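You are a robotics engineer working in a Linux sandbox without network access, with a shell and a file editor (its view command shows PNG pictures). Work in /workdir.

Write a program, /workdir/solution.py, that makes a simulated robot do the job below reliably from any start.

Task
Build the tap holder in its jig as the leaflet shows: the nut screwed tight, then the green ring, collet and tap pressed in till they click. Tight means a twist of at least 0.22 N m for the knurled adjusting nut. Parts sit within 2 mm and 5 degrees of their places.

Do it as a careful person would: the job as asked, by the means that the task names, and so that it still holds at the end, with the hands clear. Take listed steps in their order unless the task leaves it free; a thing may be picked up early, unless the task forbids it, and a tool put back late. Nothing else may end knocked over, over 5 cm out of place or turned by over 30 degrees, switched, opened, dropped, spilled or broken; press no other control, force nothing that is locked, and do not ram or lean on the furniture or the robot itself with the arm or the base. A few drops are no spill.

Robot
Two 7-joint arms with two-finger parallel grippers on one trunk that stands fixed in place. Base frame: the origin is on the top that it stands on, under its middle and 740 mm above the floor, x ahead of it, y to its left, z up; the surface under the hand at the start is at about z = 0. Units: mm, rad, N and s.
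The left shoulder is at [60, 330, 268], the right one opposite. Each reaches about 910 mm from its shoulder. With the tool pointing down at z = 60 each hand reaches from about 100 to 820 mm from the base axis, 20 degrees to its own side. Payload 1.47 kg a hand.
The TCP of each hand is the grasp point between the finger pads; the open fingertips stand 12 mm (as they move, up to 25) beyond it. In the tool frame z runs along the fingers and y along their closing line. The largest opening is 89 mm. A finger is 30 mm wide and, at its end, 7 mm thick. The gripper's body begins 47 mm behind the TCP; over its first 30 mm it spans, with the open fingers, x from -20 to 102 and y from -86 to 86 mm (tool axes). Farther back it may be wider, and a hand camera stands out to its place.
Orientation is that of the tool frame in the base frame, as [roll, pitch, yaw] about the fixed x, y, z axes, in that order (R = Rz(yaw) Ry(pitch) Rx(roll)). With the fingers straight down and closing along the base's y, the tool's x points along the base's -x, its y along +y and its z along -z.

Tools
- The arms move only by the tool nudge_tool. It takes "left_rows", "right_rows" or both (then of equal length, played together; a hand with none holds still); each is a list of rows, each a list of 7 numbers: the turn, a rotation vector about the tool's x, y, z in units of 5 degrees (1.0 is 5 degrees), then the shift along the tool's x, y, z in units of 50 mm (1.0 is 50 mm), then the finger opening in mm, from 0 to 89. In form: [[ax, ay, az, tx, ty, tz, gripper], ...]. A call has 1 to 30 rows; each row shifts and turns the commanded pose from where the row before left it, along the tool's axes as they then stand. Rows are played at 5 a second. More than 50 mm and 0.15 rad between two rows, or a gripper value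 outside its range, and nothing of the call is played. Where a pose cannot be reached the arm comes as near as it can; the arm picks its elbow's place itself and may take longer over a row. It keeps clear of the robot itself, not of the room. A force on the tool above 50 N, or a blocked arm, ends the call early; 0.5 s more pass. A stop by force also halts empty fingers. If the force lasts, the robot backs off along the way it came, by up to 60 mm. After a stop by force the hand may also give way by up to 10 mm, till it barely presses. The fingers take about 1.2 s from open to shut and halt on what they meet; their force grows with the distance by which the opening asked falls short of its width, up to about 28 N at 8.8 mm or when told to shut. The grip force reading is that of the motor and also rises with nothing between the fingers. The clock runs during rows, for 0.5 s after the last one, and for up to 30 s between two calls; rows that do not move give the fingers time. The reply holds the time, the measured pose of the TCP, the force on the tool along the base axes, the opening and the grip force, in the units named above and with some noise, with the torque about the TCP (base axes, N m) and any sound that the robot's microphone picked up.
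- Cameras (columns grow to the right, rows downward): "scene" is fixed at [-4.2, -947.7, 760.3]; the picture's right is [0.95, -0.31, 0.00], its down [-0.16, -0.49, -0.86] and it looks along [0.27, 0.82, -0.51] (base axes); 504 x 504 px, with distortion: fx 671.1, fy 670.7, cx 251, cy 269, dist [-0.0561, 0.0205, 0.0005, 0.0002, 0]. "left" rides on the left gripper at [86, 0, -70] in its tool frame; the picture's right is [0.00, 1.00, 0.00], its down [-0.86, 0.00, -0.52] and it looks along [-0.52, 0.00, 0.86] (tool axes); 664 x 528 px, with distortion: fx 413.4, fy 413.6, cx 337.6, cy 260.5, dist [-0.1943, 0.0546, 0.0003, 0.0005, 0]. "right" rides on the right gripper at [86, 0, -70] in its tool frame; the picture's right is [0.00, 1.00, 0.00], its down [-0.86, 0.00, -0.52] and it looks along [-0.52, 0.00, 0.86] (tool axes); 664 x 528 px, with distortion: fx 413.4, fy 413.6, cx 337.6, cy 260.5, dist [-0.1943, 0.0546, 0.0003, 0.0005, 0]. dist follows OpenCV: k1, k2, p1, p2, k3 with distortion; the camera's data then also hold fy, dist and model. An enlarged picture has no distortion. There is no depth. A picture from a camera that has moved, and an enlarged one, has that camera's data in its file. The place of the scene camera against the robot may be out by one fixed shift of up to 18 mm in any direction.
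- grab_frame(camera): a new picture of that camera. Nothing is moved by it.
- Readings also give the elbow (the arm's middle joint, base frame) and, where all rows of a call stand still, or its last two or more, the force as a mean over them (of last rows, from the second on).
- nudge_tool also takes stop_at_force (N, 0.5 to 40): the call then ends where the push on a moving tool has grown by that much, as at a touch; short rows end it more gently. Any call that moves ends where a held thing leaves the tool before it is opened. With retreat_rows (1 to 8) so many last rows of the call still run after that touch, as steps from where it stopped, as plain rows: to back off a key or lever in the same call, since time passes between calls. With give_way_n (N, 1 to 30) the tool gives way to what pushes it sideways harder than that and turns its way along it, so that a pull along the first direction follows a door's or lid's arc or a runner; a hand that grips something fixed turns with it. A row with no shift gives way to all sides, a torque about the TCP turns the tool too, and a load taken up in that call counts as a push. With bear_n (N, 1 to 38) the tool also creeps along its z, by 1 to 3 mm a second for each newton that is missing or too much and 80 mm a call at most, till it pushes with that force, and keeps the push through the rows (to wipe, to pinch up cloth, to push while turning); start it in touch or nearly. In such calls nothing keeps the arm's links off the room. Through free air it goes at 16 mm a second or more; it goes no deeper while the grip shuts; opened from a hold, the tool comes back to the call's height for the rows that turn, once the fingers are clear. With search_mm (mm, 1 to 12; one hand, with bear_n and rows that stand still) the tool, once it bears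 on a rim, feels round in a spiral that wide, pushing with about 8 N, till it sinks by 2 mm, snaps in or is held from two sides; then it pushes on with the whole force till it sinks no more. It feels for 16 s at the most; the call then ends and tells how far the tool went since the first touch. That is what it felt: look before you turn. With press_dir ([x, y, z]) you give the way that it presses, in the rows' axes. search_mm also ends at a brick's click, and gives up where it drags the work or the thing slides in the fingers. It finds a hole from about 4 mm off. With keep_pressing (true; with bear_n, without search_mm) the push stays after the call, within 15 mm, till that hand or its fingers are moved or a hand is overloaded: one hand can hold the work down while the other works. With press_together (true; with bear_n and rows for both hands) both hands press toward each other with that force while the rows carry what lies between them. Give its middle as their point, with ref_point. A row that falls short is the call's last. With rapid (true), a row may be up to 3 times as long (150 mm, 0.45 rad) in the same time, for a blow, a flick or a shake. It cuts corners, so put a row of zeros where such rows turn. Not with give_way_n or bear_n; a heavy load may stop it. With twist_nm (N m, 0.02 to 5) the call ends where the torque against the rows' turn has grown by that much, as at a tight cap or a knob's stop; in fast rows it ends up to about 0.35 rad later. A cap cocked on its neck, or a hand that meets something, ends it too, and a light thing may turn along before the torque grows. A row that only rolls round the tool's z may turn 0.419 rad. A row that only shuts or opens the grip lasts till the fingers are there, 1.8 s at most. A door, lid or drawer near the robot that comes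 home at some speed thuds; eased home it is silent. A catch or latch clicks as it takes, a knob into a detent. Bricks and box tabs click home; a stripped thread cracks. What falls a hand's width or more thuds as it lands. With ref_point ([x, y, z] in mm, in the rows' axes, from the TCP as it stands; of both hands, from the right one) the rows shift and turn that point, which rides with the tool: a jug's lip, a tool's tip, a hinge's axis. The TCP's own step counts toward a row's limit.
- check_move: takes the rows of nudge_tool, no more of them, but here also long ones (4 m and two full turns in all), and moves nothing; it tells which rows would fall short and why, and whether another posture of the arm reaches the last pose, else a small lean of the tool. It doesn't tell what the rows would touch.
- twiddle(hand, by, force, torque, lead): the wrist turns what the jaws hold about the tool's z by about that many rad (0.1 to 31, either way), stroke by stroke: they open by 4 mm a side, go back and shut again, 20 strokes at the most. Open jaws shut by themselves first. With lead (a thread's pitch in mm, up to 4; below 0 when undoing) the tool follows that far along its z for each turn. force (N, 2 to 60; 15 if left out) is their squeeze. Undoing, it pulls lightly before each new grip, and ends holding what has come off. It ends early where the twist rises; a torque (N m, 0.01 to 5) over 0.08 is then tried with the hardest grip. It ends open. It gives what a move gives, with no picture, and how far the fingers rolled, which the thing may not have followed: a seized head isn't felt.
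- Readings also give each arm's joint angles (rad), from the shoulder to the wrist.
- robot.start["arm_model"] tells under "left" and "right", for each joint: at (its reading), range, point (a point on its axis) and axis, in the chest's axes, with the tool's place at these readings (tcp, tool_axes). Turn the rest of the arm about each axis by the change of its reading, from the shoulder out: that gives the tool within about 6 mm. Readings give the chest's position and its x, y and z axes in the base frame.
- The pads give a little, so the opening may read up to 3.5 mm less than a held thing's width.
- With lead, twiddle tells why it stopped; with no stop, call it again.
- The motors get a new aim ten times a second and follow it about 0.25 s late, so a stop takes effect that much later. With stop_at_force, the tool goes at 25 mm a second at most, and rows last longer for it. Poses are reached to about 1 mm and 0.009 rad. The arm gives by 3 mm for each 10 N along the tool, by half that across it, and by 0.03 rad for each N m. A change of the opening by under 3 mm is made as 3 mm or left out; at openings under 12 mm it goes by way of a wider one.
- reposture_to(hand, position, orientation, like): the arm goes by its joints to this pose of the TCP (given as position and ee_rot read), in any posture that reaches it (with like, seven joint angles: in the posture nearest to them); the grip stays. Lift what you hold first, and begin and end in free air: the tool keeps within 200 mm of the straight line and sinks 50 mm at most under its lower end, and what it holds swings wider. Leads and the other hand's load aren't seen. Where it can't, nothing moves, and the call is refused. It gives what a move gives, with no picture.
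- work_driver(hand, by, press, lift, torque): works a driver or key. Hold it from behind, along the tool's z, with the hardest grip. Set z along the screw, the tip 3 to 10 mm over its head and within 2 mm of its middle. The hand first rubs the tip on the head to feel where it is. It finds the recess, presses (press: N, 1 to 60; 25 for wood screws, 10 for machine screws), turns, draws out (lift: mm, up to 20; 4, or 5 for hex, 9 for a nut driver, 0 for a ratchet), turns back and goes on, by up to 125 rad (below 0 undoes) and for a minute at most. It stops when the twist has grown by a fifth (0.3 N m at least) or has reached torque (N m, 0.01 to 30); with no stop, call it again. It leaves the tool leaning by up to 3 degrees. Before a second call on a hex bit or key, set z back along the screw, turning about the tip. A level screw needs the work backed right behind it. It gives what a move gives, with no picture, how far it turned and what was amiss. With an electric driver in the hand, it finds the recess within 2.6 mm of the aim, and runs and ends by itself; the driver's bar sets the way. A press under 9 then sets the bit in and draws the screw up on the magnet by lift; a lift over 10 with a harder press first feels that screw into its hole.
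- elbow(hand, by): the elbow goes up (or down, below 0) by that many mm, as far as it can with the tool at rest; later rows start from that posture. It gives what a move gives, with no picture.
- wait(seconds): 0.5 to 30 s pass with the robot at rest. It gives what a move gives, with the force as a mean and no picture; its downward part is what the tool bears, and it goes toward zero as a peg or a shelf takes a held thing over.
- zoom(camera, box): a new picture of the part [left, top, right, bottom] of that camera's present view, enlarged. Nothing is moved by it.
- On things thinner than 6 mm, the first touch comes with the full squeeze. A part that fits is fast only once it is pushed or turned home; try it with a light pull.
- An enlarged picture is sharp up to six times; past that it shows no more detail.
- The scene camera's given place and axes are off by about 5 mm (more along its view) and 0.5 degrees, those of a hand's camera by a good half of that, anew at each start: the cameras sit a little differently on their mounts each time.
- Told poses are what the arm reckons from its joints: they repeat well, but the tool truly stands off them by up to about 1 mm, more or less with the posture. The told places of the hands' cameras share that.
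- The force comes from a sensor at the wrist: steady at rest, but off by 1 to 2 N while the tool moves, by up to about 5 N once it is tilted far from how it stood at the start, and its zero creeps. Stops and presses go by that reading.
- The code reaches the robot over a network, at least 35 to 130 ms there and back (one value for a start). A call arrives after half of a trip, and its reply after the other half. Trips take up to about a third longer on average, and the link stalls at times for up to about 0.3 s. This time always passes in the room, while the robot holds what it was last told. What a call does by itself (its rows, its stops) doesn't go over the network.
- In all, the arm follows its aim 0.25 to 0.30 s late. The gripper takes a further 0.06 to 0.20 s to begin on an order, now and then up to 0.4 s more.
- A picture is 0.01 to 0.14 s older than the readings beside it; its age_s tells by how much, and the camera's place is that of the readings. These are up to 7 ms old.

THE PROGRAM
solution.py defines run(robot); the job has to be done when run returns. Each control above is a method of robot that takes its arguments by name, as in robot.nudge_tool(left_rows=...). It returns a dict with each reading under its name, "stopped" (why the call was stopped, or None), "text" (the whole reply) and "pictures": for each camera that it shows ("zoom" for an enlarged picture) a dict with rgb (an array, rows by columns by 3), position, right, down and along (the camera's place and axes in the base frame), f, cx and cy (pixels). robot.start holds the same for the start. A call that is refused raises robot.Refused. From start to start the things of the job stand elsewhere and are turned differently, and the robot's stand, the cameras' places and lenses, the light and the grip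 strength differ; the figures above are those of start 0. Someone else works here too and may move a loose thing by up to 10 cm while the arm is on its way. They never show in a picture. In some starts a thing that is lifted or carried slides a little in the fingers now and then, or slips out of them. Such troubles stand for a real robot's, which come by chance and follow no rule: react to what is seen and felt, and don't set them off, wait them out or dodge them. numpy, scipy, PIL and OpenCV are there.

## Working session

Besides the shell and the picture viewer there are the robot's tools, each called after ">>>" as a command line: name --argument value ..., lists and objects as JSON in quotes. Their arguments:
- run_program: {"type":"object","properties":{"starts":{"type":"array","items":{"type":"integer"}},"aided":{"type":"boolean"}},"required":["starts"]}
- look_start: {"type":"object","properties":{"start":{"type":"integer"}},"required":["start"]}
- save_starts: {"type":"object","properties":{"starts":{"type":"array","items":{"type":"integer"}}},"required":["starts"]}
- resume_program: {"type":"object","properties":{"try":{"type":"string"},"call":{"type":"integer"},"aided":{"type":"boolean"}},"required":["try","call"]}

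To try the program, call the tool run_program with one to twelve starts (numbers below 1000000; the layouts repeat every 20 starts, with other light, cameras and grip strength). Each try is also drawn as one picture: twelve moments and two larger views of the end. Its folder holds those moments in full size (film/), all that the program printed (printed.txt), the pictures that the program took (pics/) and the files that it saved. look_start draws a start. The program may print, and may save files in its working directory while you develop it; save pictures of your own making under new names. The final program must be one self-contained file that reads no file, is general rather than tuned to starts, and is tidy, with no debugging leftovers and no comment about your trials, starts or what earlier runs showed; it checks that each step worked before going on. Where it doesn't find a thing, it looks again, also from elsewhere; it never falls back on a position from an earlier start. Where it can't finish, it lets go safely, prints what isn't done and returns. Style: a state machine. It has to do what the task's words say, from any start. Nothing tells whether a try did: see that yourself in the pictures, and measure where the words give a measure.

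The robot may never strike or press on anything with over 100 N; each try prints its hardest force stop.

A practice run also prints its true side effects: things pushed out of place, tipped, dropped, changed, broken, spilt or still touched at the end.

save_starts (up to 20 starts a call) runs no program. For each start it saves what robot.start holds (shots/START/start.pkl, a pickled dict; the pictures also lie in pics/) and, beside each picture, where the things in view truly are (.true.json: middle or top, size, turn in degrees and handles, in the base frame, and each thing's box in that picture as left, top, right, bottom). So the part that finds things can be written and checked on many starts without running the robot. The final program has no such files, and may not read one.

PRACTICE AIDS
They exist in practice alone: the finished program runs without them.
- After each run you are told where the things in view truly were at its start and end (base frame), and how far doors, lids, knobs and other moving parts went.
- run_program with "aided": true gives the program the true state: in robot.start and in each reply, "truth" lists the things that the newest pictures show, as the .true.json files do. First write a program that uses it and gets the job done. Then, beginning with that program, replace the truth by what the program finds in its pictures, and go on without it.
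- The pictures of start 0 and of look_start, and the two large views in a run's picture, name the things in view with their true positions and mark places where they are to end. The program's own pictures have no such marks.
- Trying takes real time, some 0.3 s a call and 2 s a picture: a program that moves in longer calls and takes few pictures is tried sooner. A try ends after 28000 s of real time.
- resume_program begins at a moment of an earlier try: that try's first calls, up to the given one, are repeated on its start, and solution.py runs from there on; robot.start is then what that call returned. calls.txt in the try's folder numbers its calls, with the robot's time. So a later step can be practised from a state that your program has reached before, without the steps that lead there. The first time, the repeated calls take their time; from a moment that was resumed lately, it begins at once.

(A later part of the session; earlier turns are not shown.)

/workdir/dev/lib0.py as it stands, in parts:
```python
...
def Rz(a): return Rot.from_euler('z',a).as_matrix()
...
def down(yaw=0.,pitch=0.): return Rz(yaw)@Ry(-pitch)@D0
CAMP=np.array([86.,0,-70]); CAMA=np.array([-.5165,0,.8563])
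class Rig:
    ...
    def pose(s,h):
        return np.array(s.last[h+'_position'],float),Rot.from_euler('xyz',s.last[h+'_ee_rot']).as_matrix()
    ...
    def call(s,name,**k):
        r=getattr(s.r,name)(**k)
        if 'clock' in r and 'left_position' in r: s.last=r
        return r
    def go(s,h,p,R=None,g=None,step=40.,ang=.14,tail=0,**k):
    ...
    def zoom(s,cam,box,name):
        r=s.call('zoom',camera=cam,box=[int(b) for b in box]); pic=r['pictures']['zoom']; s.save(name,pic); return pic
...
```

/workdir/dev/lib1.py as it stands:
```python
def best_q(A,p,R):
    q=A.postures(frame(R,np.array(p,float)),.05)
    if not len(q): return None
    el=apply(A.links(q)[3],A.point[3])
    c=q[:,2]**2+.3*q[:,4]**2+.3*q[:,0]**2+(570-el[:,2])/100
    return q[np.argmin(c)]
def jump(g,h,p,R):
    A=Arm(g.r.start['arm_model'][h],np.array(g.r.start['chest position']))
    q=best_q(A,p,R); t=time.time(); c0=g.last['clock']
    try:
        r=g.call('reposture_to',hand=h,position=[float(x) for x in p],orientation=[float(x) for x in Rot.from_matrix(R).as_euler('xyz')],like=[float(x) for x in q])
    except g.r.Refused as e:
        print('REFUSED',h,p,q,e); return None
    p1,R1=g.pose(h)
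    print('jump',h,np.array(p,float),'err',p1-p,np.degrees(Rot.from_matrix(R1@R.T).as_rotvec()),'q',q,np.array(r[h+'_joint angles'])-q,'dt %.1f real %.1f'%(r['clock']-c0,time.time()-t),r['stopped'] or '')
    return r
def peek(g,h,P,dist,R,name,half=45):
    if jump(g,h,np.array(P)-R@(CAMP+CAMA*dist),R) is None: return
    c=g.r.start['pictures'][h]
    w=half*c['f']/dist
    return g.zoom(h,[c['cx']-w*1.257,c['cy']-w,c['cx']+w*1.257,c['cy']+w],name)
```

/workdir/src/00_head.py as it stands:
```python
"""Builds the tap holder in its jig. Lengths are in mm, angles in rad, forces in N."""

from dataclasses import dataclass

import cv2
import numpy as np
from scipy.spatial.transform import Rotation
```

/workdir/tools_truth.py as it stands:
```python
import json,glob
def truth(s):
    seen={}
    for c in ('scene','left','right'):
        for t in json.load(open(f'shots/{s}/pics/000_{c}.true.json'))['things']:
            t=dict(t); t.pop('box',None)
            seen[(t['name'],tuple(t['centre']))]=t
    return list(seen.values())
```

```bash
cd /workdir && cat dev/measure.py && ls runs/*/ | head -120
```

```text
import sys,pickle; sys.path.insert(0,'dev')
exec(open('src/00_head.py').read()); exec(open('src/10_geometry.py').read())
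from scipy.optimize import least_squares
from PIL import Image
np.set_printoptions(precision=2,suppress=True,linewidth=200)
def L(n,r='006_start8'): return pickle.load(open(f'runs/{r}/{n}.pkl','rb'))
def cam(p,m):
    A=np.array([p['right'],p['down'],p['along']]); return p['position']+m[:3]@A, Rotation.from_rotvec(m[3:]).as_matrix()@A
def proj(p,m,P):
    C,A=cam(p,m); q=(P-C)@A.T; return q[...,:2]/q[...,2:]*p['f']+[p['cx'],p['cy']]
def match(p,uv,n,reach):
    im=cv2.GaussianBlur(np.sqrt(p['rgb'].astype(np.float32)/255),(0,0),.7)
    s=np.arange(-reach-1,reach+1.01,.25)
    xy=(uv[:,None]+n[:,None]*s[:,None]).astype(np.float32)
    pr=cv2.remap(im,xy[...,0],xy[...,1],cv2.INTER_CUBIC,borderMode=cv2.BORDER_REPLICATE)
    g=np.linalg.norm(pr[:,4:]-pr[:,:-4],axis=2); s=s[2:-2]
    pk=np.zeros_like(g,bool); pk[:,1:-1]=(g[:,1:-1]>=g[:,:-2])&(g[:,1:-1]>g[:,2:])
    sc=pk*g/(g+.05)*np.exp(-.5*(s/reach*1.5)**2)
    k=sc.argmax(1); i=np.arange(len(k)); gg=g[i,k]*pk[i,k]
    w=gg**2/(gg**2+.03**2)*(uv>3).all(1)*(uv<[660,520]).all(1)
    return uv+n*s[k][:,None],w
def solve(build,x0,views,reaches,sig):
    """build(x,view index,eye)-> mount, list of world points, tangents (fixed sampling); visibility via mask fn"""
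    x=np.array(x0,float)
    for reach in reaches:
        M=[]
        for i,p in enumerate(views):
            m,P,Tn,vis=build(x,i,True)
            uv=proj(p,m,P); t=unit(proj(p,m,P+.01*Tn)-uv); n=np.c_[-t[:,1],t[:,0]]
            tg,w=match(p,uv,n,reach); M.append((tg,n,w*vis))
        W=np.concatenate([w for _,_,w in M])
        def res(x):
            o=[]
            for i,(p,(tg,n,w)) in enumerate(zip(views,M)):
                m,P,_,_=build(x,i,False); o.append(((proj(p,m,P)-tg)*n).sum(1))
            return np.concatenate(o)
        r=res(x); J=np.stack([(res(x+np.eye(len(x))[k]*sig[k]*1e-2)-r)/1e-2 for k in range(len(x))],1); d=np.zeros(len(x))
        for it in range(8):
            e=r+J@d; w=W/(1+(e/max(reach/4,.4))**2)
            d=np.linalg.solve(J.T@(J*w[:,None])+np.eye(len(x)),-J.T@(w*r)-(x-x0)/sig)
        x=x+d*sig
    print('median err',np.median(abs(e[W>.3])))
    return x
def draw(build,x,views,out,cols=3):
    ims=[]
    for i,p in enumerate(views):
        m,P,_,vis=build(x,i,True); im=p['rgb'].copy()
        for u,v in proj(p,m,P[vis]): cv2.circle(im,(int(u*16),int(v*16)),10,(255,0,255),-1,cv2.LINE_AA,4)
        ims.append(im)
    while len(ims)%cols: ims.append(ims[0]*0)
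    Image.fromarray(np.vstack([np.hstack(ims[i:i+cols]) for i in range(0,len(ims),cols)])).save(out)
def circ(r,z,at=(0,0),n=60):
    a=np.arange(n)*2*np.pi/n; return np.c_[at[0]+r*np.cos(a),at[1]+r*np.sin(a),z+0*a],np.c_[-np.sin(a),np.cos(a),0*a]
def seg(a,b,n=8):
    a=np.array(a,float);b=np.array(b,float); return a+np.outer((np.arange(n)+.5)/n,b-a),np.tile(unit(b-a),(n,1))
def sides(r,z0,z1,eye,n=12):
    aw=np.hypot(*eye[:2]); o=[]
    for s in (1,-1):
        f=r*level(heading(eye)+s*np.arccos(min(r/aw,1))); o.append(seg(f+z0*Z,f+z1*Z,n))
    return o
def lathe(prof,eye):
    o=[]
    for (r,z),(r2,z2) in zip(prof,prof[1:]+prof[:1]):
        if not (isinstance(r,int) and r==0): o.append(circ(r,z))
        if r is r2 and not (isinstance(r,int) and r==0): o+=sides(r,z,z2,eye)
    return o
runs/002_start1/:
pics

runs/003_start0/:
calls.txt
film
film.png
leaf.pkl
leaf.png
leaf0.pkl
leaf0.png
leaf1.pkl
leaf1.png
leaf2.pkl
leaf2.png
leaf3.pkl
leaf3.png
leaf4.pkl
leaf4.png
leaf5.pkl
leaf5.png
pics
printed.txt
solution.py

runs/004_start0/:
body_a.pkl
body_a.png
body_b.pkl
body_b.png
calls.txt
collet_a.pkl
collet_a.png
collet_top.pkl
collet_top.png
film
film.png
green_a.pkl
green_a.png
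jig_a.pkl
jig_a.png
jig_b.pkl
jig_b.png
jig_top.pkl
jig_top.png
nut_a.pkl
nut_a.png
nut_top.pkl
nut_top.png
over.pkl
over.png
pics
plate_a.pkl
plate_a.png
printed.txt
solution.py
tap_a.pkl
tap_a.png
wave_a.pkl
wave_a.png

runs/005_start8/:
body0.pkl
body0.png
body1.pkl
body1.png
body2.pkl
body2.png
body3.pkl
body3.png
calls.txt
film
film.png
gripF0.pkl
gripF0.png
gripF44.pkl
gripF44.png
gripF89.pkl
gripF89.png
gripS0.pkl
gripS0.png
gripS44.pkl
gripS44.png
gripS89.pkl
gripS89.png
jig0.pkl
jig0.png
jig1.pkl
jig1.png
jig2.pkl
jig2.png
jig3.pkl
jig3.png
jig4.pkl
jig4.png
jig5.pkl
jig5.png
pics
printed.txt
solution.py

runs/006_start8/:
Ljig0.pkl
Ljig0.png
Ljig1.pkl
Ljig1.png
Ljig2.pkl
Ljig2.png
Ljig3.pkl
Ljig3.png
Ljig4.pkl
Ljig4.png
Ljig5.pkl
Ljig5.png
Rjig0.pkl
Rjig0.png
Rjig1.pkl
Rjig1.png
Rjig2.pkl
Rjig2.png
```

View /workdir/runs/007_start20/sv_left1.png

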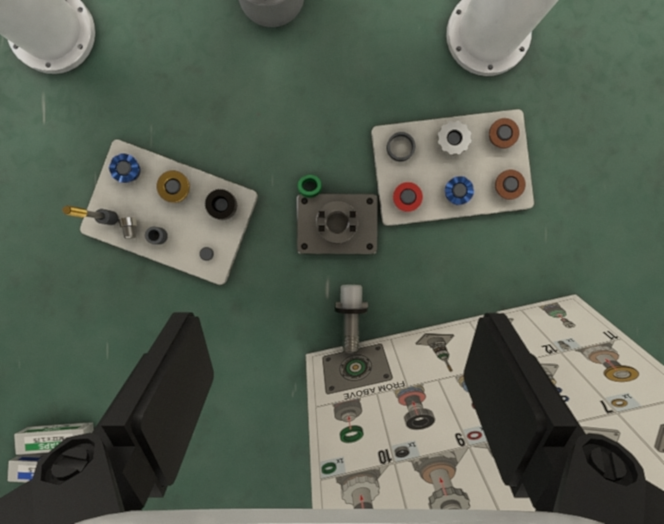

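View /workdir/runs/003_start0/leaf.png

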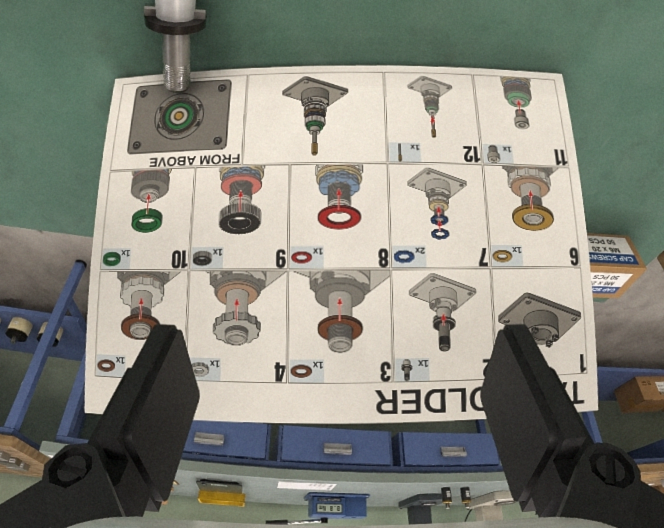

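```bash
cd /workdir && cat dev/m4.py | head -50; python -c "
from tools_truth import truth
for s in (8,):
    for t in truth(s): print(t)
"; ls view; cat dev/mont.py
```

```text
__name__='x'
exec(open('dev/m_parts.py').read())
M0=pickle.load(open('dev/mount0.pkl','rb')); K=lambda n:L(n,'004_start0')
def ray(p,m,u,v):
    C,A=cam(p,m); return C,np.array([(u-p['cx'])/p['f'],(v-p['cy'])/p['f'],1])@A
def onz(p,m,u,v,z):
    C,d=ray(p,m,u,v); return C+d*(z-C[2])/d[2]
P='[(ri,0),(ro,0),(ro,z1),(ri,z1)]'
B=flat(333.2,-153.2,0,deg(-111))
s=[3,3,1e-3,1e-5,1e-5,1e-5]
fitprof([K('tap_a'),K('collet_a'),K('collet_top')],M0,B@flat(76,38,10),P,dict(ri=5.7,ro=11,z1=22),s,[20,10,6],[20,15,10,6,4,3],sg=2)
fitprof([K('tap_a'),K('collet_a'),K('collet_top'),K('plate_a')],M0,B@flat(0,38,10),P,dict(ri=8.7,ro=13.5,z1=17),s,[20,10,6],[20,15,10,6,4,3],sg=2)
fitprof([K('nut_a'),K('over')][:1],M0,B@flat(-76,38,10),'[(0,0),(ro,0),(ro,z1),(c,z2),(0,z2)]',dict(c=8.7,ro=10.5,z1=3,z2=5),s,[20,10,6],[10,6,4,3],sg=2)
fitprof([L('Ljig3'),L('Rjig2'),L('rboard')],M8[6:],flat(272,185,0,deg(-73))@flat(76,-38,10),P,dict(ri=17,ro=21,z1=10),s,[20,10,6],[15,10,6,4,3],sg=2)
p=K('plate_a'); print('pedestal', np.linalg.norm(onz(p,M0,1655-1328,600-524,10)[:2]-[297.7,-139.9]))
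# leaflet corners
p=L('sv_left1','007_start22'); k=2656/2576; z=np.zeros(6)
T=flat(540,-76,0,deg(-91)); Ti=np.linalg.inv(T)
for u,v in ((997,788),(727,787)): print('corner',apply(Ti,onz(p,z,u*k-664,v*k-524,2)))
for u,v in ((1018,1010),(1006,880)):
    C,d=ray(p,z,u*k-664,v*k-524); C=apply(Ti,C); d=Ti[:3,:3]@d; print('side',C+d*(-210-C[0])/d[0])
p=L('sv_right0','007_start22')
for u,v in ((1638,782),(1657,982)):
    C,d=ray(p,z,u*k-1328,v*k-524); C=apply(Ti,C); d=Ti[:3,:3]@d; print('side',C+d*(210-C[0])/d[0])
print('foot',apply(Ti,onz(p,z,1637*k-1328,903*k-524,1)))
for n,(u,v) in dict(a=(1570,540),b=(1652,540),c=(1790,508),d=(1849,508),e=(1819,535)).items(): print(n,onz(p,z,u*k-1328,v*k-524,0))
{'name': 'holder body', 'centre': [425.0, 207.0, 48.0], 'size': [49.0, 49.0, 96.0], 'yaw': -4.0, 'tilt': 0, 'foot_top_z': [0.0, 96.0]}
{'name': 'friction disc', 'centre': [286.0, 269.0, 22.0], 'size': [44.0, 44.0, 4.0], 'yaw': -73.0, 'tilt': 0, 'foot_top_z': [20.0, 24.0]}
{'name': 'drive ring', 'centre': [236.0, 174.0, 25.0], 'size': [49.0, 49.0, 9.0], 'yaw': -73.0, 'tilt': 0, 'foot_top_z': [20.0, 29.0]}
{'name': 'friction disc', 'centre': [213.0, 247.0, 22.0], 'size': [44.0, 44.0, 4.0], 'yaw': -73.0, 'tilt': 0, 'foot_top_z': [20.0, 24.0]}
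{'name': 'pressure plate', 'centre': [264.0, -213.0, 23.0], 'size': [47.0, 47.0, 5.0], 'yaw': -82.0, 'tilt': 0, 'foot_top_z': [20.0, 25.0]}
{'name': 'wave spring', 'centre': [308.0, 197.0, 23.0], 'size': [42.0, 42.0, 5.0], 'yaw': -73.0, 'tilt': 0, 'foot_top_z': [20.0, 25.0]}
{'name': 'wave spring', 'centre': [274.0, -288.0, 23.0], 'size': [42.0, 42.0, 5.0], 'yaw': -82.0, 'tilt': 0, 'foot_top_z': [20.0, 25.0]}
{'name': 'slip washer', 'centre': [331.0, 124.0, 22.0], 'size': [44.0, 44.0, 3.0], 'yaw': -73.0, 'tilt': 0, 'foot_top_z': [20.0, 23.0]}
{'name': 'knurled adjusting nut', 'centre': [254.0, -137.0, 26.0], 'size': [44.0, 44.0, 12.0], 'yaw': -82.0, 'tilt': 0, 'foot_top_z': [20.0, 32.0]}
{'name': 'size ring', 'centre': [446.0, -295.0, 5.0], 'size': [35.0, 35.0, 10.0], 'yaw': -156.0, 'tilt': 0, 'foot_top_z': [0.0, 10.0]}
{'name': 'tap collet', 'centre': [211.0, 17.0, 11.0], 'size': [22.0, 22.0, 29.0], 'yaw': -14.0, 'tilt': 90, 'foot_top_z': [0.0, 22.0]}
{'name': 'machine tap', 'centre': [350.0, -278.0, 53.0], 'size': [12.0, 12.0, 85.0], 'yaw': -82.0, 'tilt': 0, 'foot_top_z': [10.0, 95.0]}
{'name': 'leaflet', 'centre': [590.0, 92.0, 133.0], 'size': [420.0, 193.0, 265.0], 'yaw': -92.0, 'tilt': 0, 'foot_top_z': [0.0, 265.0]}
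{'name': 'fittings board', 'centre': [302.0, -208.0, 16.0], 'size': [230.0, 150.0, 32.0], 'yaw': -82.0, 'tilt': 0, 'foot_top_z': [0.0, 32.0]}
{'name': 'ring board', 'centre': [272.0, 185.0, 13.0], 'size': [230.0, 150.0, 25.0], 'yaw': -73.0, 'tilt': 0, 'foot_top_z': [0.0, 25.0]}
{'name': 'tap box', 'centre': [670.0, -420.0, 11.0], 'size': [100.0, 30.0, 22.0], 'yaw': -86.0, 'tilt': 0, 'foot_top_z': [0.0, 22.0]}
a.png
b.png
scenes0.png
scenes1.png
truth.txt
import sys
from PIL import Image
out,cols=sys.argv[1],int(sys.argv[2]); ims=[Image.open(f) for f in sys.argv[3:]]
w=max(i.width for i in ims);h=max(i.height for i in ims)
M=Image.new('RGB',(w*cols,h*((len(ims)+cols-1)//cols)))
for k,i in enumerate(ims): M.paste(i,(w*(k%cols),h*(k//cols)))
M.save(out)
```

```bash
cd /workdir && cat > dev/lib2.py <<'EOF'
d=np.radians
def tipz(w): return np.interp(w,[0,12,22,35,44,55,70,89],[24.6,25.4,25.5,24.9,23.9,22.3,19,12.4])
def hold(g,h,w,n=1,**k):
    g.grip[h]=w
    r=g.call('nudge_tool',**{h+'_rows':[[0,0,0,0,0,0,w]]*n},**k)
    print('hold',w,'->',r[h+'_grip_width'],r[h+'_grasp_force'],'p',r[h+'_position'],'F',r[h+'_wrist_force'],'T',r[h+'_torque'],r['stopped'] or '',extra(r))
    return r
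def extra(r):
    return ' | '.join(l for l in r['text'].split('\n') if not any(l.startswith(k) for k in ('clock','left_','right_','chest')))
def rel(g,h,dp,**k):
    p,R=g.pose(h); r=g.go(h,p+dp,**k); print('   ',extra(r),'T',r[h+'_torque']); return r
def inhand(g,h,name,P=None,half=50):
    p,R=g.pose(h); P=p if P is None else np.array(P,float)
    c=g.r.start['pictures'][h]; q=R.T@(P-p)-CAMP
    z=q@CAMA; u=q[1]/z; v=q@np.array([-.8563,0,-.5165])/z; w=half*c['f']/z
    u=c['cx']+u*c['f']*.97; v=c['cy']+v*c['f']*.97
    return g.zoom(h,[max(0,u-w*1.257),max(0,v-w),min(664,u+w*1.257),min(528,v+w)],name)
def park(g,h):
    s=1 if h=='left' else -1
    p,R=g.pose(h); g.go(h,[p[0],p[1],max(p[2],300)])
    jump(g,h,[150,680*s,400],down(d(180)))
def pick(g,h,xy,ztip,w,yaw,op=None):
    op=op or w+16
    jump(g,h,[xy[0],xy[1],200],down(d(yaw)))
    g.go(h,[xy[0],xy[1],ztip+tipz(w)+30],down(d(yaw)),g=op)
    g.go(h,[xy[0],xy[1],ztip+tipz(w)],down(d(yaw)),step=10)
    hold(g,h,0)
    rel(g,h,[0,0,20],step=10)
EOF
cat > dev/e6.py <<'EOF'
def run(robot):
    g=Rig(robot); h='left'
    park(g,'right')
    pick(g,h,(425,207),62,23,86+90,op=50)
    g.go(h,[425,207,200]); inhand(g,h,'b_held',half=60)
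    g.go(h,[350,0,200]); g.go(h,[350,0,155],down(d(90)))
    inhand(g,h,'b_hover',[350,0,60],half=60)
    r=rel(g,h,[0,0,-60],step=5,stop_at_force=5)
    print(r['text'])
    inhand(g,h,'b_in',[350,0,60],half=60)
    for a in (10,-20,10):
        p,R=g.pose(h); r=g.go(h,p,Rz(d(a))@R,ang=.03,twist_nm=.12); print(extra(r),r[h+'_torque'])
    hold(g,h,50); rel(g,h,[0,0,60])
    inhand(g,h,'b_done',[350,0,60],half=60)
EOF
cat > dev/mk.sh <<'EOF'
#!/bin/bash
cd /workdir; cat dev/lib0.py dev/kin.py dev/lib1.py dev/lib2.py dev/$1.py > solution.py
EOF
chmod +x dev/mk.sh; dev/mk.sh e6
```

```text
(no output)
```

>>> run_program --starts '[8]'

```text
start 8: the program ran to its end; ended at 31 s after 20 calls; force stops 0; side effects: none; picture: runs/008_start8/film.png
truly, at the start (base frame, mm): holder body middle [425.0, 207.0, 48.0], turned -4.0 degrees; friction disc middle [286.0, 269.0, 22.0], turned -73.0 degrees; drive ring middle [236.0, 174.0, 25.0], turned -73.0 degrees; friction disc middle [213.0, 247.0, 22.0], turned -73.0 degrees; pressure plate middle [264.0, -213.0, 23.0], turned -82.0 degrees; wave spring middle [308.0, 197.0, 23.0], turned -73.0 degrees; wave spring middle [274.0, -288.0, 23.0], turned -82.0 degrees; slip washer middle [331.0, 124.0, 22.0], turned -73.0 degrees; knurled adjusting nut middle [254.0, -137.0, 26.0], turned -82.0 degrees; size ring middle [446.0, -295.0, 5.0], turned -156.0 degrees; tap collet middle [211.0, 17.0, 11.0], turned -14.0 degrees; machine tap middle [350.0, -278.0, 53.0], turned -82.0 degrees; leaflet middle [590.0, 92.0, 133.0], turned -92.0 degrees; fittings board middle [302.0, -208.0, 16.0], turned -82.0 degrees; ring board middle [272.0, 185.0, 13.0], turned -73.0 degrees; tap box middle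 [670.0, -420.0, 11.0], turned -86.0 degrees
truly, at the end (base frame, mm): holder body middle [350.0, 0.0, 63.0], turned -91.0 degrees; friction disc middle [286.0, 269.0, 22.0], turned -73.0 degrees; drive ring middle [236.0, 174.0, 25.0], turned -73.0 degrees; friction disc middle [213.0, 247.0, 22.0], turned -73.0 degrees; wave spring middle [308.0, 197.0, 23.0], turned -73.0 degrees; slip washer middle [331.0, 124.0, 22.0], turned -73.0 degrees; tap collet middle [211.0, 17.0, 11.0], turned -14.0 degrees; ring board middle [272.0, 185.0, 13.0], turned -73.0 degrees; leaflet middle [590.0, 92.0, 133.0], turned -92.0 degrees; fittings board middle [302.0, -208.0, 16.0], turned -82.0 degrees
  0.5] [-0.12  0.01 -0.11] F [0.1, 0.2, -2.8] w 22.8 t 16.6
go left [350.   0. 155.] err [-0.1  0.6  1. ] [-0.11 -0.21 -0.07] F [0.3, 0.3, -2.7] w 22.8 t 19.4
STOP stopped in row 9 (left hand): the force on the tool changed by as much as was asked; the commanded pose now lies on the row's line, as far along as the tool got
go left [349.9   0.6  96. ] err [-0.1 -0.3 25.8] [-0.   -0.    0.06] F [0.0, -0.1, -3.0] w 22.8 t 21.9
    left joints allow a turn about the tool's z of: [2.269, -3.665] | stopped in row 9 (left hand): the force on the tool changed by as much as was asked; the commanded pose now lies on the row's line, as far along as the tool got T [0.0, -0.01, 0.01]
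clock: 21.9
left_position: [349.8, 0.3, 121.8]
left_ee_rot: [-3.138, -0.002, -1.571]
left_wrist_force: [0.0, -0.1, -3.0]
left_torque: [0.0, -0.01, 0.01]
left_grip_width: 22.8
left_grasp_force: 28.2
left_joint angles: [0.538, 0.051, 0.312, 2.316, -0.024, 0.775, -0.702]
left_elbow: [106.9, 283.1, 558.0]
right_position: [150.2, -680.1, 399.7]
right_ee_rot: [-3.142, 0.005, 0.0]
right_wrist_force: [0.1, -0.1, 0.0]
right_torque: [0.01, 0.02, 0.01]
right_grip_width: 88.9
right_grasp_force: 0.1
right_joint angles: [-0.916, -0.384, -0.302, 1.906, -0.115, 1.606, -1.203]
right_elbow: [9.0, -288.9, 559.1]
left joints allow a turn about the tool's z of: [2.269, -3.665]
chest position: [0.1, -0.1, 267.9]
chest axes: [[1.0, 0.0, 0.0], [0.0, 1.0, 0.0], [0.0, 0.0, 1.0]]
stopped in row 9 (left hand): the force on the tool changed by as much as was asked; the commanded pose now lies on the row's line, as far along as the tool got
go left [349.8   0.3 121.8] err [-0.2  0.1  0.1] [-0.02  0.11 -0.03] F [0.3, 0.0, -3.0] w 22.8 t 23.9
left joints allow a turn about the tool's z of: [2.443, -3.491] [-0.01, 0.02, 0.01]
go left [349.6   0.4 121.9] err [0.8 0.4 0.5] [ 0.11 -0.02  0.23] F [0.4, 0.0, -3.0] w 22.8 t 26.9
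left joints allow a turn about the tool's z of: [2.094, -3.84] [-0.01, 0.07, 0.0]
go left [350.4   0.8 122.4] err [-0.3  0.   0.1] [ 0.    0.   -0.37] F [0.1, 0.1, -3.1] w 22.8 t 28.6
left joints allow a turn about the tool's z of: [2.269, -3.665] [-0.02, 0.01, 0.01]
hold 50 -> 49.7 0.1 p [350.1, 0.8, 122.4] F [0.2, 0.2, -0.2] T [-0.04, 0.02, 0.01]  left joints allow a turn about the tool's z of: [2.269, -3.665]
go left [350.1   0.8 182.4] err [-0.4  0.4 -0.7] [-0.   -0.    0.06] F [-0.2, 0.1, -0.4] w 49.7 t 31.0
    left joints allow a turn about the tool's z of: [2.269, -3.665] T [-0.01, -0.02, 0.01]
```

```bash
cd /workdir && r=runs/008_start8; python dev/mont.py view/a.png 2 $r/b_held.png $r/b_hover.png $r/b_in.png $r/b_done.png; head -20 $r/printed.txt; cat $r/calls.txt
```

```text
go right [ 405.7 -222.6  300. ] err [ 0.2  0.1 -0.1] [ 0.13 -0.    0.  ] F [0.3, -0.1, 0.0] w 88.9 t 0.8
jump right [ 150. -680.  400.] err [-0.1 -0.3 -0.2] [-0.02  0.17 -0.11] q [-0.92 -0.39 -0.3   1.91 -0.11  1.6  -1.2 ] [ 0.  0. -0. -0. -0. -0.  0.] dt 3.3 real 1.9 
jump left [425. 207. 200.] err [-0.2  0.2 -0.5] [-0.09  0.01  0.22] q [ 0.28 -0.25  0.04  2.39  0.01  1.01  0.25] [ 0.04 -0.   -0.04  0.   -0.01 -0.    0.01] dt 4.0 real 2.2 
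go left [425.   207.   117.45] err [0.   0.5  0.15] [ 0.31 -0.14 -0.3 ] F [-0.2, 0.3, 0.0] w 50.0 t 9.2
go left [425.   207.    87.45] err [ 0.5  -0.7   0.75] [-0.08  0.18  0.22] F [0.1, 0.1, 0.1] w 50.0 t 10.6
hold 0 -> 22.8 28.5 p [425.2, 206.6, 87.8] F [0.3, 1.2, 0.2] T [0.02, 0.0, 0.01]  left joints allow a turn about the tool's z of: [3.316, -2.793]
go left [425.2 206.6 107.8] err [-0.5 -0.2  0.3] [0. 0. 0.] F [0.3, 0.1, -3.1] w 22.8 t 13.1
    left joints allow a turn about the tool's z of: [3.316, -2.793] T [-0.01, 0.03, 0.0]
go left [425. 207. 200.] err [ 0.2  1.  -0.3] [-0.    0.    0.11] F [0.0, 0.0, -3.2] w 22.8 t 14.4
go left [350.   0. 200.] err [-0.2 -0.9  0.5] [-0.12  0.01 -0.11] F [0.1, 0.2, -2.8] w 22.8 t 16.6
go left [350.   0. 155.] err [-0.1  0.6  1. ] [-0.11 -0.21 -0.07] F [0.3, 0.3, -2.7] w 22.8 t 19.4
STOP stopped in row 9 (left hand): the force on the tool changed by as much as was asked; the commanded pose now lies on the row's line, as far along as the tool got
go left [349.9   0.6  96. ] err [-0.1 -0.3 25.8] [-0.   -0.    0.06] F [0.0, -0.1, -3.0] w 22.8 t 21.9
    left joints allow a turn about the tool's z of: [2.269, -3.665] | stopped in row 9 (left hand): the force on the tool changed by as much as was asked; the commanded pose now lies on the row's line, as far along as the tool got T [0.0, -0.01, 0.01]
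clock: 21.9
left_position: [349.8, 0.3, 121.8]
left_ee_rot: [-3.138, -0.002, -1.571]
left_wrist_force: [0.0, -0.1, -3.0]
left_torque: [0.0, -0.01, 0.01]
left_grip_width: 22.8
1 0.8 s nudge_tool
2 4.1 s reposture_to
3 8.1 s reposture_to
4 9.2 s nudge_tool
5 10.6 s nudge_tool
6 12.2 s nudge_tool
7 13.1 s nudge_tool
8 14.4 s nudge_tool
9 14.5 s zoom
10 16.6 s nudge_tool
11 19.4 s nudge_tool
12 19.4 s zoom
13 21.9 s nudge_tool
14 21.9 s zoom
15 23.9 s nudge_tool
16 26.9 s nudge_tool
17 28.6 s nudge_tool
18 30.0 s nudge_tool
19 31.0 s nudge_tool
20 31.0 s zoom
```

View /workdir/view/a.png

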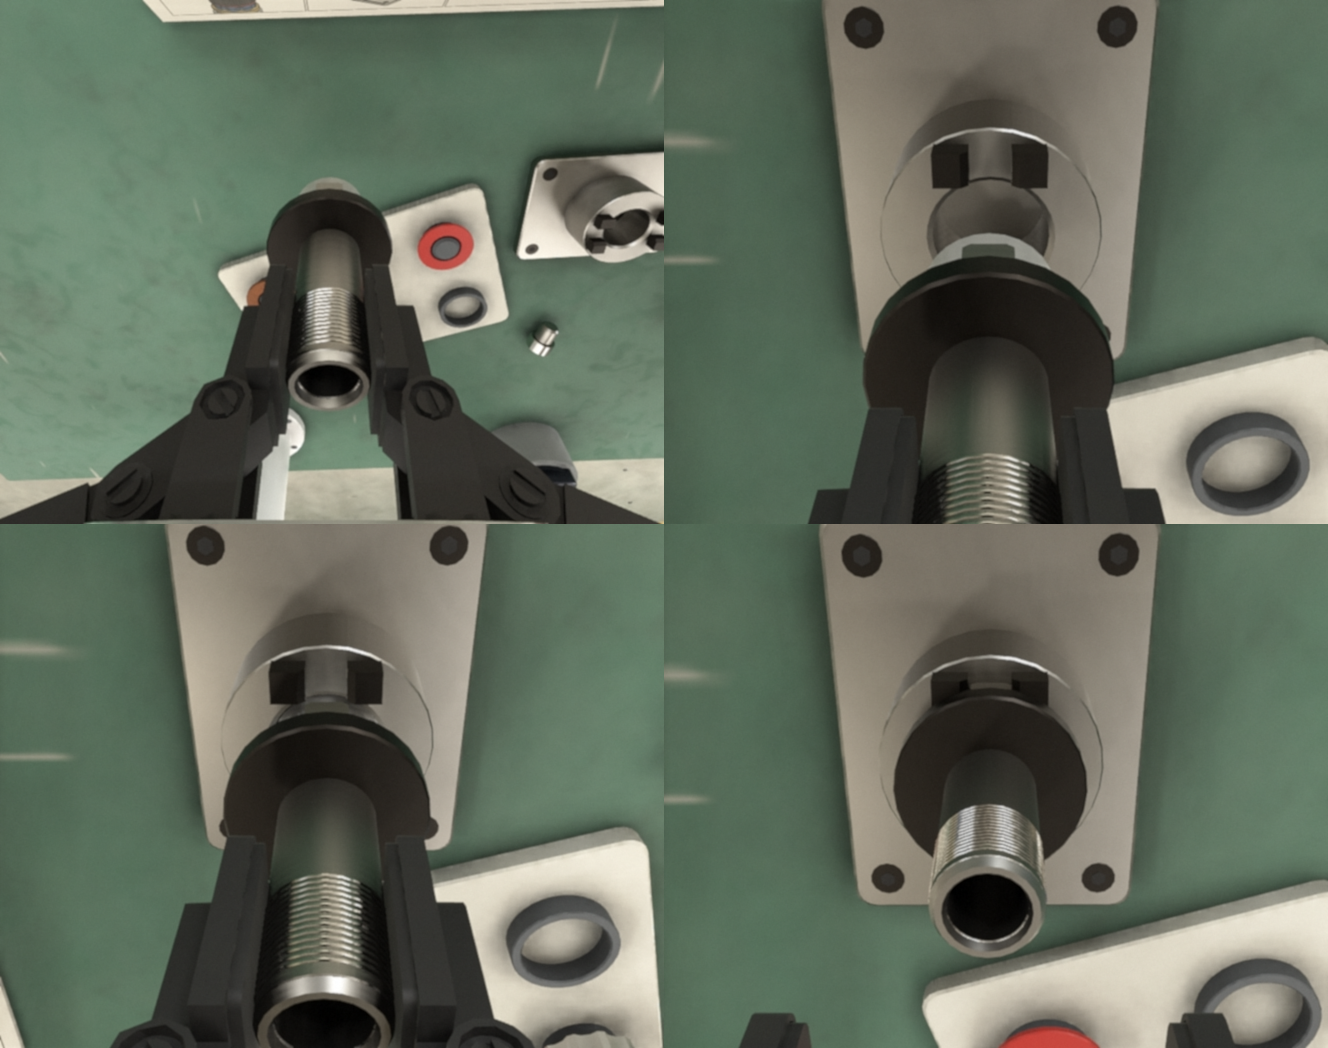

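```bash
cd /workdir && cat >> dev/lib2.py <<'EOF'
def extra(r):
    return ' | '.join(l for l in r['text'].split('\n') if not any(l.startswith(k) for k in ('clock','left','right','chest')))
def lower(g,h,z,f=4,step=3):
    for k in range(6):
        p,R=g.pose(h)
        r=rel(g,h,[0,0,z-p[2]],step=step,stop_at_force=f)
        if not r['stopped']: return True
        r=hold(g,h,g.grip[h],2)
        if r[h+'_wrist_force'][2]>2: return False
EOF
cat > dev/e7.py <<'EOF'
def ring(g,h,name,xy,w,yaw,seat,off=(0,0)):
    print('=====',name)
    pick(g,h,xy,17,w,yaw)
    g.go(h,[xy[0],xy[1],170]); inhand(g,h,name+'_held',g.pose(h)[0]-[0,0,20],half=40)
    zt=tipz(w)-3
    g.go(h,[350+off[0],off[1],170]); g.go(h,[350+off[0],off[1],116+zt])
    inhand(g,h,name+'_hover',[350,0,111],half=45)
    lower(g,h,seat+3.5+zt)
    hold(g,h,w+12); rel(g,h,[0,0,80])
    inhand(g,h,name+'_done',[350,0,80],half=50)
    rel(g,h,[0,0,40])
def run(robot):
    g=Rig(robot); g.grip['left']=50
    ring(g,'left','f1',(286,269),44,17+180,52)
    ring(g,'left','dr',(236,174),49,17+90,56,(1,0))
    ring(g,'left','f2',(213,247),44,17+90,65,(0,1.5))
    park(g,'left')
    ring(g,'right','pl',(264,-213),47,8+180,69,(-1.5,0))
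    ring(g,'right','w1',(274,-288),42,8+270,74,(0,-2))
    park(g,'right')
    ring(g,'left','w2',(308,197),42,17+90,79)
    ring(g,'left','sl',(331,124),44,17+90,84)
    park(g,'left')
EOF
dev/mk.sh e7
```

```text
(no output)
```

>>> resume_program --try "008_start8" --call 20

```text
start 8: the program crashed; ended at 40 s after 6 calls; force stops 0; side effects: cl lining1 is still touched; picture: runs/009_start8/film.png
truly, at the start (base frame, mm): holder body middle [425.0, 207.0, 48.0], turned -4.0 degrees; friction disc middle [286.0, 269.0, 22.0], turned -73.0 degrees; drive ring middle [236.0, 174.0, 25.0], turned -73.0 degrees; friction disc middle [213.0, 247.0, 22.0], turned -73.0 degrees; pressure plate middle [264.0, -213.0, 23.0], turned -82.0 degrees; wave spring middle [308.0, 197.0, 23.0], turned -73.0 degrees; wave spring middle [274.0, -288.0, 23.0], turned -82.0 degrees; slip washer middle [331.0, 124.0, 22.0], turned -73.0 degrees; knurled adjusting nut middle [254.0, -137.0, 26.0], turned -82.0 degrees; size ring middle [446.0, -295.0, 5.0], turned -156.0 degrees; tap collet middle [211.0, 17.0, 11.0], turned -14.0 degrees; machine tap middle [350.0, -278.0, 53.0], turned -82.0 degrees; leaflet middle [590.0, 92.0, 133.0], turned -92.0 degrees; fittings board middle [302.0, -208.0, 16.0], turned -82.0 degrees; ring board middle [272.0, 185.0, 13.0], turned -73.0 degrees; tap box middle [670.0, -420.0, 11.0], turned -86.0 degrees
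truly, at the end (base frame, mm): holder body middle [350.0, 0.0, 63.0], turned -91.0 degrees; friction disc middle [287.0, 269.0, 151.0], turned -73.0 degrees; drive ring middle [236.0, 174.0, 25.0], turned -73.0 degrees; friction disc middle [213.0, 247.0, 22.0], turned -73.0 degrees; wave spring middle [308.0, 197.0, 23.0], turned -73.0 degrees; slip washer middle [331.0, 124.0, 22.0], turned -73.0 degrees; tap collet middle [211.0, 17.0, 11.0], turned -14.0 degrees; ring board middle [272.0, 185.0, 13.0], turned -73.0 degrees; leaflet middle [590.0, 92.0, 133.0], turned -92.0 degrees
===== f1
jump left [286. 269. 200.] err [-0.3 -0.2  0. ] [-0.09 -0.03 -0.1 ] q [ 0.24 -0.87  0.02  2.81  0.01  1.2   0.55] [-0.02 -0.    0.01  0.    0.01  0.   -0.01] dt 2.4 real 1.4 
go left [286.  269.   70.9] err [ 0.1  0.7 -0.1] [-0.1   0.21 -0.21] F [0.1, 0.1, 0.3] w 59.5 t 34.7
go left [286.  269.   40.9] err [ 0.3  0.1 -0.4] [ 0.17 -0.25  0.25] F [-0.1, 0.4, 0.1] w 59.5 t 35.9
hold 0 -> 44.1 27.3 p [286.0, 269.1, 40.5] F [0.2, 0.2, 0.4] T [-0.02, 0.02, 0.01]  
go left [286.  269.1  60.5] err [-0.6  0.   0.6] [0. 0. 0.] F [0.1, -0.1, -0.1] w 44.1 t 38.8
     T [0.02, 0.01, 0.0]
go left [286. 269. 170.] err [ 0.7  0.1 -0.3] [0.11 0.03 0.12] F [0.2, 0.0, 0.0] w 44.1 t 39.9
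Traceback (most recent call last):
  File "solution.py", line 192, in run
    ring(g,'left','f1',(286,269),44,17+180,52)
    ~~~~^^^^^^^^^^^^^^^^^^^^^^^^^^^^^^^^^^^^^^
  File "solution.py", line 182, in ring
    g.go(h,[xy[0],xy[1],170]); inhand(g,h,name+'_held',g.pose(h)[0]-[0,0,20],half=40)
                               ~~~~~~^^^^^^^^^^^^^^^^^^^^^^^^^^^^^^^^^^^^^^^^^^^^^^^^
  File "solution.py", line 155, in inhand
    c=g.r.start['pictures'][h]; q=R.T@(P-p)-CAMP
      ~~~~~~~~~~~~~~~~~~~~~^^^
KeyError: 'left'
```

```bash
cd /workdir && sed -i "s/c=g.r.start\['pictures'\]\[h\]; q=/c=dict(f=413.,cx=335.,cy=262.); q=/" dev/lib2.py && dev/mk.sh e7
```

```text
(no output)
```

>>> resume_program --try "008_start8" --call 20

```text
start 8: the program ran to its end; ended at 202 s after 132 calls; force stops 0; side effects: none; picture: runs/010_start8/film.png
truly, at the start (base frame, mm): holder body middle [425.0, 207.0, 48.0], turned -4.0 degrees; friction disc middle [286.0, 269.0, 22.0], turned -73.0 degrees; drive ring middle [236.0, 174.0, 25.0], turned -73.0 degrees; friction disc middle [213.0, 247.0, 22.0], turned -73.0 degrees; pressure plate middle [264.0, -213.0, 23.0], turned -82.0 degrees; wave spring middle [308.0, 197.0, 23.0], turned -73.0 degrees; wave spring middle [274.0, -288.0, 23.0], turned -82.0 degrees; slip washer middle [331.0, 124.0, 22.0], turned -73.0 degrees; knurled adjusting nut middle [254.0, -137.0, 26.0], turned -82.0 degrees; size ring middle [446.0, -295.0, 5.0], turned -156.0 degrees; tap collet middle [211.0, 17.0, 11.0], turned -14.0 degrees; machine tap middle [350.0, -278.0, 53.0], turned -82.0 degrees; leaflet middle [590.0, 92.0, 133.0], turned -92.0 degrees; fittings board middle [302.0, -208.0, 16.0], turned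 -82.0 degrees; ring board middle [272.0, 185.0, 13.0], turned -73.0 degrees; tap box middle [670.0, -420.0, 11.0], turned -86.0 degrees
truly, at the end (base frame, mm): holder body middle [350.0, 0.0, 63.0], turned -90.0 degrees; friction disc middle [350.0, 0.0, 55.0], turned -69.0 degrees; drive ring middle [349.0, 0.0, 62.0], turned -73.0 degrees; pressure plate middle [349.0, 0.0, 73.0], turned -85.0 degrees; wave spring middle [349.0, 0.0, 83.0], turned -73.0 degrees; wave spring middle [349.0, 0.0, 78.0], turned -85.0 degrees; slip washer middle [349.0, 0.0, 87.0], turned -72.0 degrees; knurled adjusting nut middle [254.0, -137.0, 26.0], turned -82.0 degrees; tap collet middle [211.0, 17.0, 11.0], turned -14.0 degrees
.04, 0.0, 0.0]  
go left [307.7 196.5  61.1] err [0.3 0.4 0. ] [0. 0. 0.] F [0.3, 0.4, -0.2] w 42.0 t 170.9
     T [-0.07, 0.04, 0.01]
go left [308. 197. 170.] err [ 0.4  0.1 -0.6] [ 0.02  0.14 -0.  ] F [0.0, -0.1, -0.2] w 42.0 t 172.1
go left [350.   0. 170.] err [ 0.9 -0.7  0.6] [-0.02 -0.14  0.  ] F [0.6, 0.3, -0.3] w 42.0 t 174.3
go left [350.     0.   137.12] err [-0.5  -0.    0.18] [0. 0. 0.] F [-0.2, 0.3, -0.2] w 42.0 t 175.0
go left [349.5    0.   103.62] err [ 0.4   0.5  -0.22] [0. 0. 0.] F [-0.4, 0.4, 0.8] w 42.0 t 178.3
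     T [-0.02, 0.0, 0.01]
hold 54 -> 53.5 0.1 p [349.9, 0.5, 103.3] F [0.0, 0.2, -0.2] T [-0.03, 0.01, 0.01]  
go left [349.9   0.5 183.3] err [-0.4  0.4  0. ] [0. 0. 0.] F [0.1, 0.5, -0.5] w 53.5 t 180.6
     T [-0.06, 0.01, 0.01]
go left [349.5   0.9 223.3] err [-0.2 -0.1  0.4] [-0.    0.    0.11] F [0.2, 0.0, -0.2] w 53.5 t 181.6
     T [-0.01, 0.03, 0.0]
===== sl
jump left [331. 124. 200.] err [-0.1  0.7  0.4] [ 0.06 -0.2  -0.11] q [ 0.57 -0.41  0.08  2.52  0.04  1.03 -0.65] [-0. -0. -0.  0. -0.  0.  0.] dt 1.2 real 0.7 
go left [331.  124.   70.9] err [-0.5 -1.2 -1.1] [ 0.08  0.12 -0.11] F [0.1, 0.2, 0.1] w 59.5 t 184.1
go left [331.  124.   40.9] err [0.4 0.2 0.6] [-0.14  0.05  0.12] F [0.6, 0.0, -0.1] w 59.5 t 185.3
hold 0 -> 44.1 27.4 p [331.1, 124.1, 41.1] F [0.1, 0.2, 0.3] T [-0.04, 0.03, 0.01]  
go left [331.1 124.1  61.1] err [-0.2  0.1  0.2] [ 0.03 -0.11  0.  ] F [0.2, 0.2, -0.4] w 44.1 t 188.2
     T [-0.04, 0.02, 0.0]
go left [331. 124. 170.] err [-0.2 -0.2  0.3] [-0.03  0.11 -0.  ] F [-0.1, 0.4, -0.3] w 44.1 t 189.3
go left [350.   0. 170.] err [ 0.1 -0.4 -0.2] [ 0.03 -0.11  0.  ] F [0.0, 0.3, 0.0] w 44.1 t 191.0
go left [350.    0.  136.9] err [-0.1  0.2 -0.1] [0. 0. 0.] F [0.2, 0.2, -0.2] w 44.1 t 191.7
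go left [349.9   0.2 108.4] err [-0.1  0.1  0. ] [0. 0. 0.] F [0.1, 0.2, 0.1] w 44.1 t 194.6
     T [-0.04, 0.01, 0.01]
hold 56 -> 55.6 0.1 p [349.8, 0.3, 108.4] F [0.2, 0.2, -0.1] T [-0.04, 0.02, 0.01]  
go left [349.8   0.3 188.4] err [-0.5  0.  -0.5] [-0.05 -0.02 -0.  ] F [0.2, 0.7, -0.7] w 55.6 t 196.7
     T [-0.1, 0.04, 0.01]
go left [349.3   0.3 227.9] err [1.  0.5 0.8] [0.05 0.02 0.  ] F [0.5, 0.5, -0.4] w 55.6 t 197.7
     T [-0.09, 0.06, 0.02]
go left [350.3   0.8 300. ] err [ 0.1 -0.2  0. ] [-0.05 -0.02  0.11] F [0.2, 0.2, -0.4] w 55.6 t 198.6
jump left [150. 680. 400.] err [ 1.3 -0.3 -0.4] [-0.09 -0.11 -0.  ] q [-0.92 -0.38 -0.3   1.91 -0.11  1.6  -1.2 ] [ 0.  0.  0. -0.  0.  0.  0.] dt 3.3 real 2.3
```

```bash
cd /workdir && r=runs/010_start8; python dev/mont.py view/a.png 3 $r/f1_held.png $r/f1_hover.png $r/f1_done.png $r/dr_hover.png $r/pl_hover.png $r/w1_hover.png $r/w1_done.png $r/sl_hover.png $r/sl_done.png; grep -E "=====|STOP|hold" $r/printed.txt | cut -c1-150
```

```text
===== f1
hold 0 -> 44.1 27.4 p [285.9, 269.1, 41.5] F [0.3, 0.2, 0.3] T [-0.03, 0.03, 0.0]  
STOP stopped in row 21 (left hand): the force on the tool changed by as much as was asked; the commanded pose now lies on the row's line, as far along
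hold 0 -> 44.1 27.2 p [349.9, -0.5, 77.1] F [0.7, 0.9, 0.3] T [-0.02, -0.01, 0.0]  
hold 56 -> 55.6 0.1 p [349.8, -0.5, 76.1] F [0.1, 0.1, 0.1] T [-0.02, 0.02, 0.01]  
===== dr
hold 0 -> 48.6 27.3 p [235.5, 173.5, 39.4] F [0.4, 0.4, 0.3] T [-0.05, 0.03, 0.01]  
hold 61 -> 60.9 0.0 p [351.5, -0.3, 79.3] F [0.2, 0.2, 0.2] T [-0.04, 0.02, 0.01]  
===== f2
hold 0 -> 44.1 27.4 p [213.7, 247.1, 41.2] F [0.3, 0.0, 0.3] T [-0.02, 0.04, 0.01]  
STOP stopped in row 5 (left hand): the force on the tool changed by as much as was asked; the commanded pose now lies on the row's line, as far along 
hold 0 -> 44.1 27.1 p [350.0, 1.4, 129.8] F [0.1, -1.2, 0.3] T [-0.07, 0.01, 0.01]  
STOP stopped in row 3 (left hand): the force on the tool changed by as much as was asked; the commanded pose now lies on the row's line, as far along 
hold 0 -> 44.1 26.8 p [349.7, 1.5, 130.0] F [1.1, -1.6, 1.1] T [-0.09, -0.01, -0.01]  
STOP stopped in row 13 (left hand): the force on the tool changed by as much as was asked; the commanded pose now lies on the row's line, as far along
hold 0 -> 44.1 27.1 p [350.1, 1.4, 98.7] F [1.5, -2.0, 0.3] T [-0.07, -0.01, 0.0]  
STOP stopped in row 4 (left hand): the force on the tool changed by as much as was asked; the commanded pose now lies on the row's line, as far along 
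hold 0 -> 44.1 27.4 p [350.3, 1.2, 96.6] F [0.8, -1.5, -0.5] T [-0.08, -0.03, 0.0]  
hold 56 -> 55.6 0.0 p [349.5, 1.9, 89.0] F [-0.1, 0.2, -0.1] T [-0.04, -0.02, 0.01]  
===== pl
hold 0 -> 46.9 26.7 p [264.3, -212.9, 40.6] F [0.2, 0.0, 0.1] T [-0.02, 0.03, 0.02]  
hold 59 -> 58.8 0.0 p [348.6, 1.2, 92.5] F [-0.3, -0.3, 0.1] T [0.05, -0.05, 0.01]  
===== w1
hold 0 -> 42.0 27.2 p [274.0, -287.5, 40.8] F [0.0, 0.0, 0.1] T [-0.01, 0.0, 0.0]  
STOP stopped in row 4 (right hand): the force on the tool changed by as much as was asked; the commanded pose now lies on the row's line, as far along
hold 0 -> 42.0 26.7 p [350.5, -1.3, 131.5] F [-0.1, -0.3, 0.5] T [0.02, 0.01, 0.01]  
STOP stopped in row 2 (right hand): the force on the tool changed by as much as was asked; the commanded pose now lies on the row's line, as far along
hold 0 -> 42.0 27.5 p [350.8, -1.1, 131.5] F [-0.1, -0.1, 0.1] T [0.01, -0.01, 0.02]  
STOP stopped in row 2 (right hand): the force on the tool changed by as much as was asked; the commanded pose now lies on the row's line, as far along
hold 0 -> 42.0 27.7 p [350.9, -1.0, 130.9] F [-0.1, 0.2, 0.2] T [-0.02, 0.0, 0.01]  
STOP stopped in row 2 (right hand): the force on the tool changed by as much as was asked; the commanded pose now lies on the row's line, as far along
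hold 0 -> 42.0 27.1 p [350.0, -1.5, 130.7] F [0.1, 0.0, 0.1] T [0.01, 0.01, 0.0]  
STOP stopped in row 3 (right hand): the force on the tool changed by as much as was asked; the commanded pose now lies on the row's line, as far along
hold 0 -> 42.0 27.8 p [350.7, -0.9, 130.4] F [0.1, -0.1, -0.1] T [0.04, 0.01, 0.03]  
STOP stopped in row 3 (right hand): the force on the tool changed by as much as was asked; the commanded pose now lies on the row's line, as far along
hold 0 -> 42.0 27.5 p [350.4, -1.1, 128.3] F [-1.0, 2.1, 0.8] T [0.03, 0.02, 0.02]  
hold 54 -> 53.5 0.0 p [350.8, -1.4, 127.9] F [-0.1, 0.1, 0.2] T [-0.01, 0.0, 0.02]  
===== w2
hold 0 -> 42.0 27.3 p [307.7, 196.5, 41.1] F [0.0, 0.2, 0.2] T [-0.04, 0.0, 0.0]  
hold 54 -> 53.5 0.1 p [349.9, 0.5, 103.3] F [0.0, 0.2, -0.2] T [-0.03, 0.01, 0.01]  
===== sl
hold 0 -> 44.1 27.4 p [331.1, 124.1, 41.1] F [0.1, 0.2, 0.3] T [-0.04, 0.03, 0.01]  
hold 56 -> 55.6 0.1 p [349.8, 0.3, 108.4] F [0.2, 0.2, -0.1] T [-0.04, 0.02, 0.01]  
```

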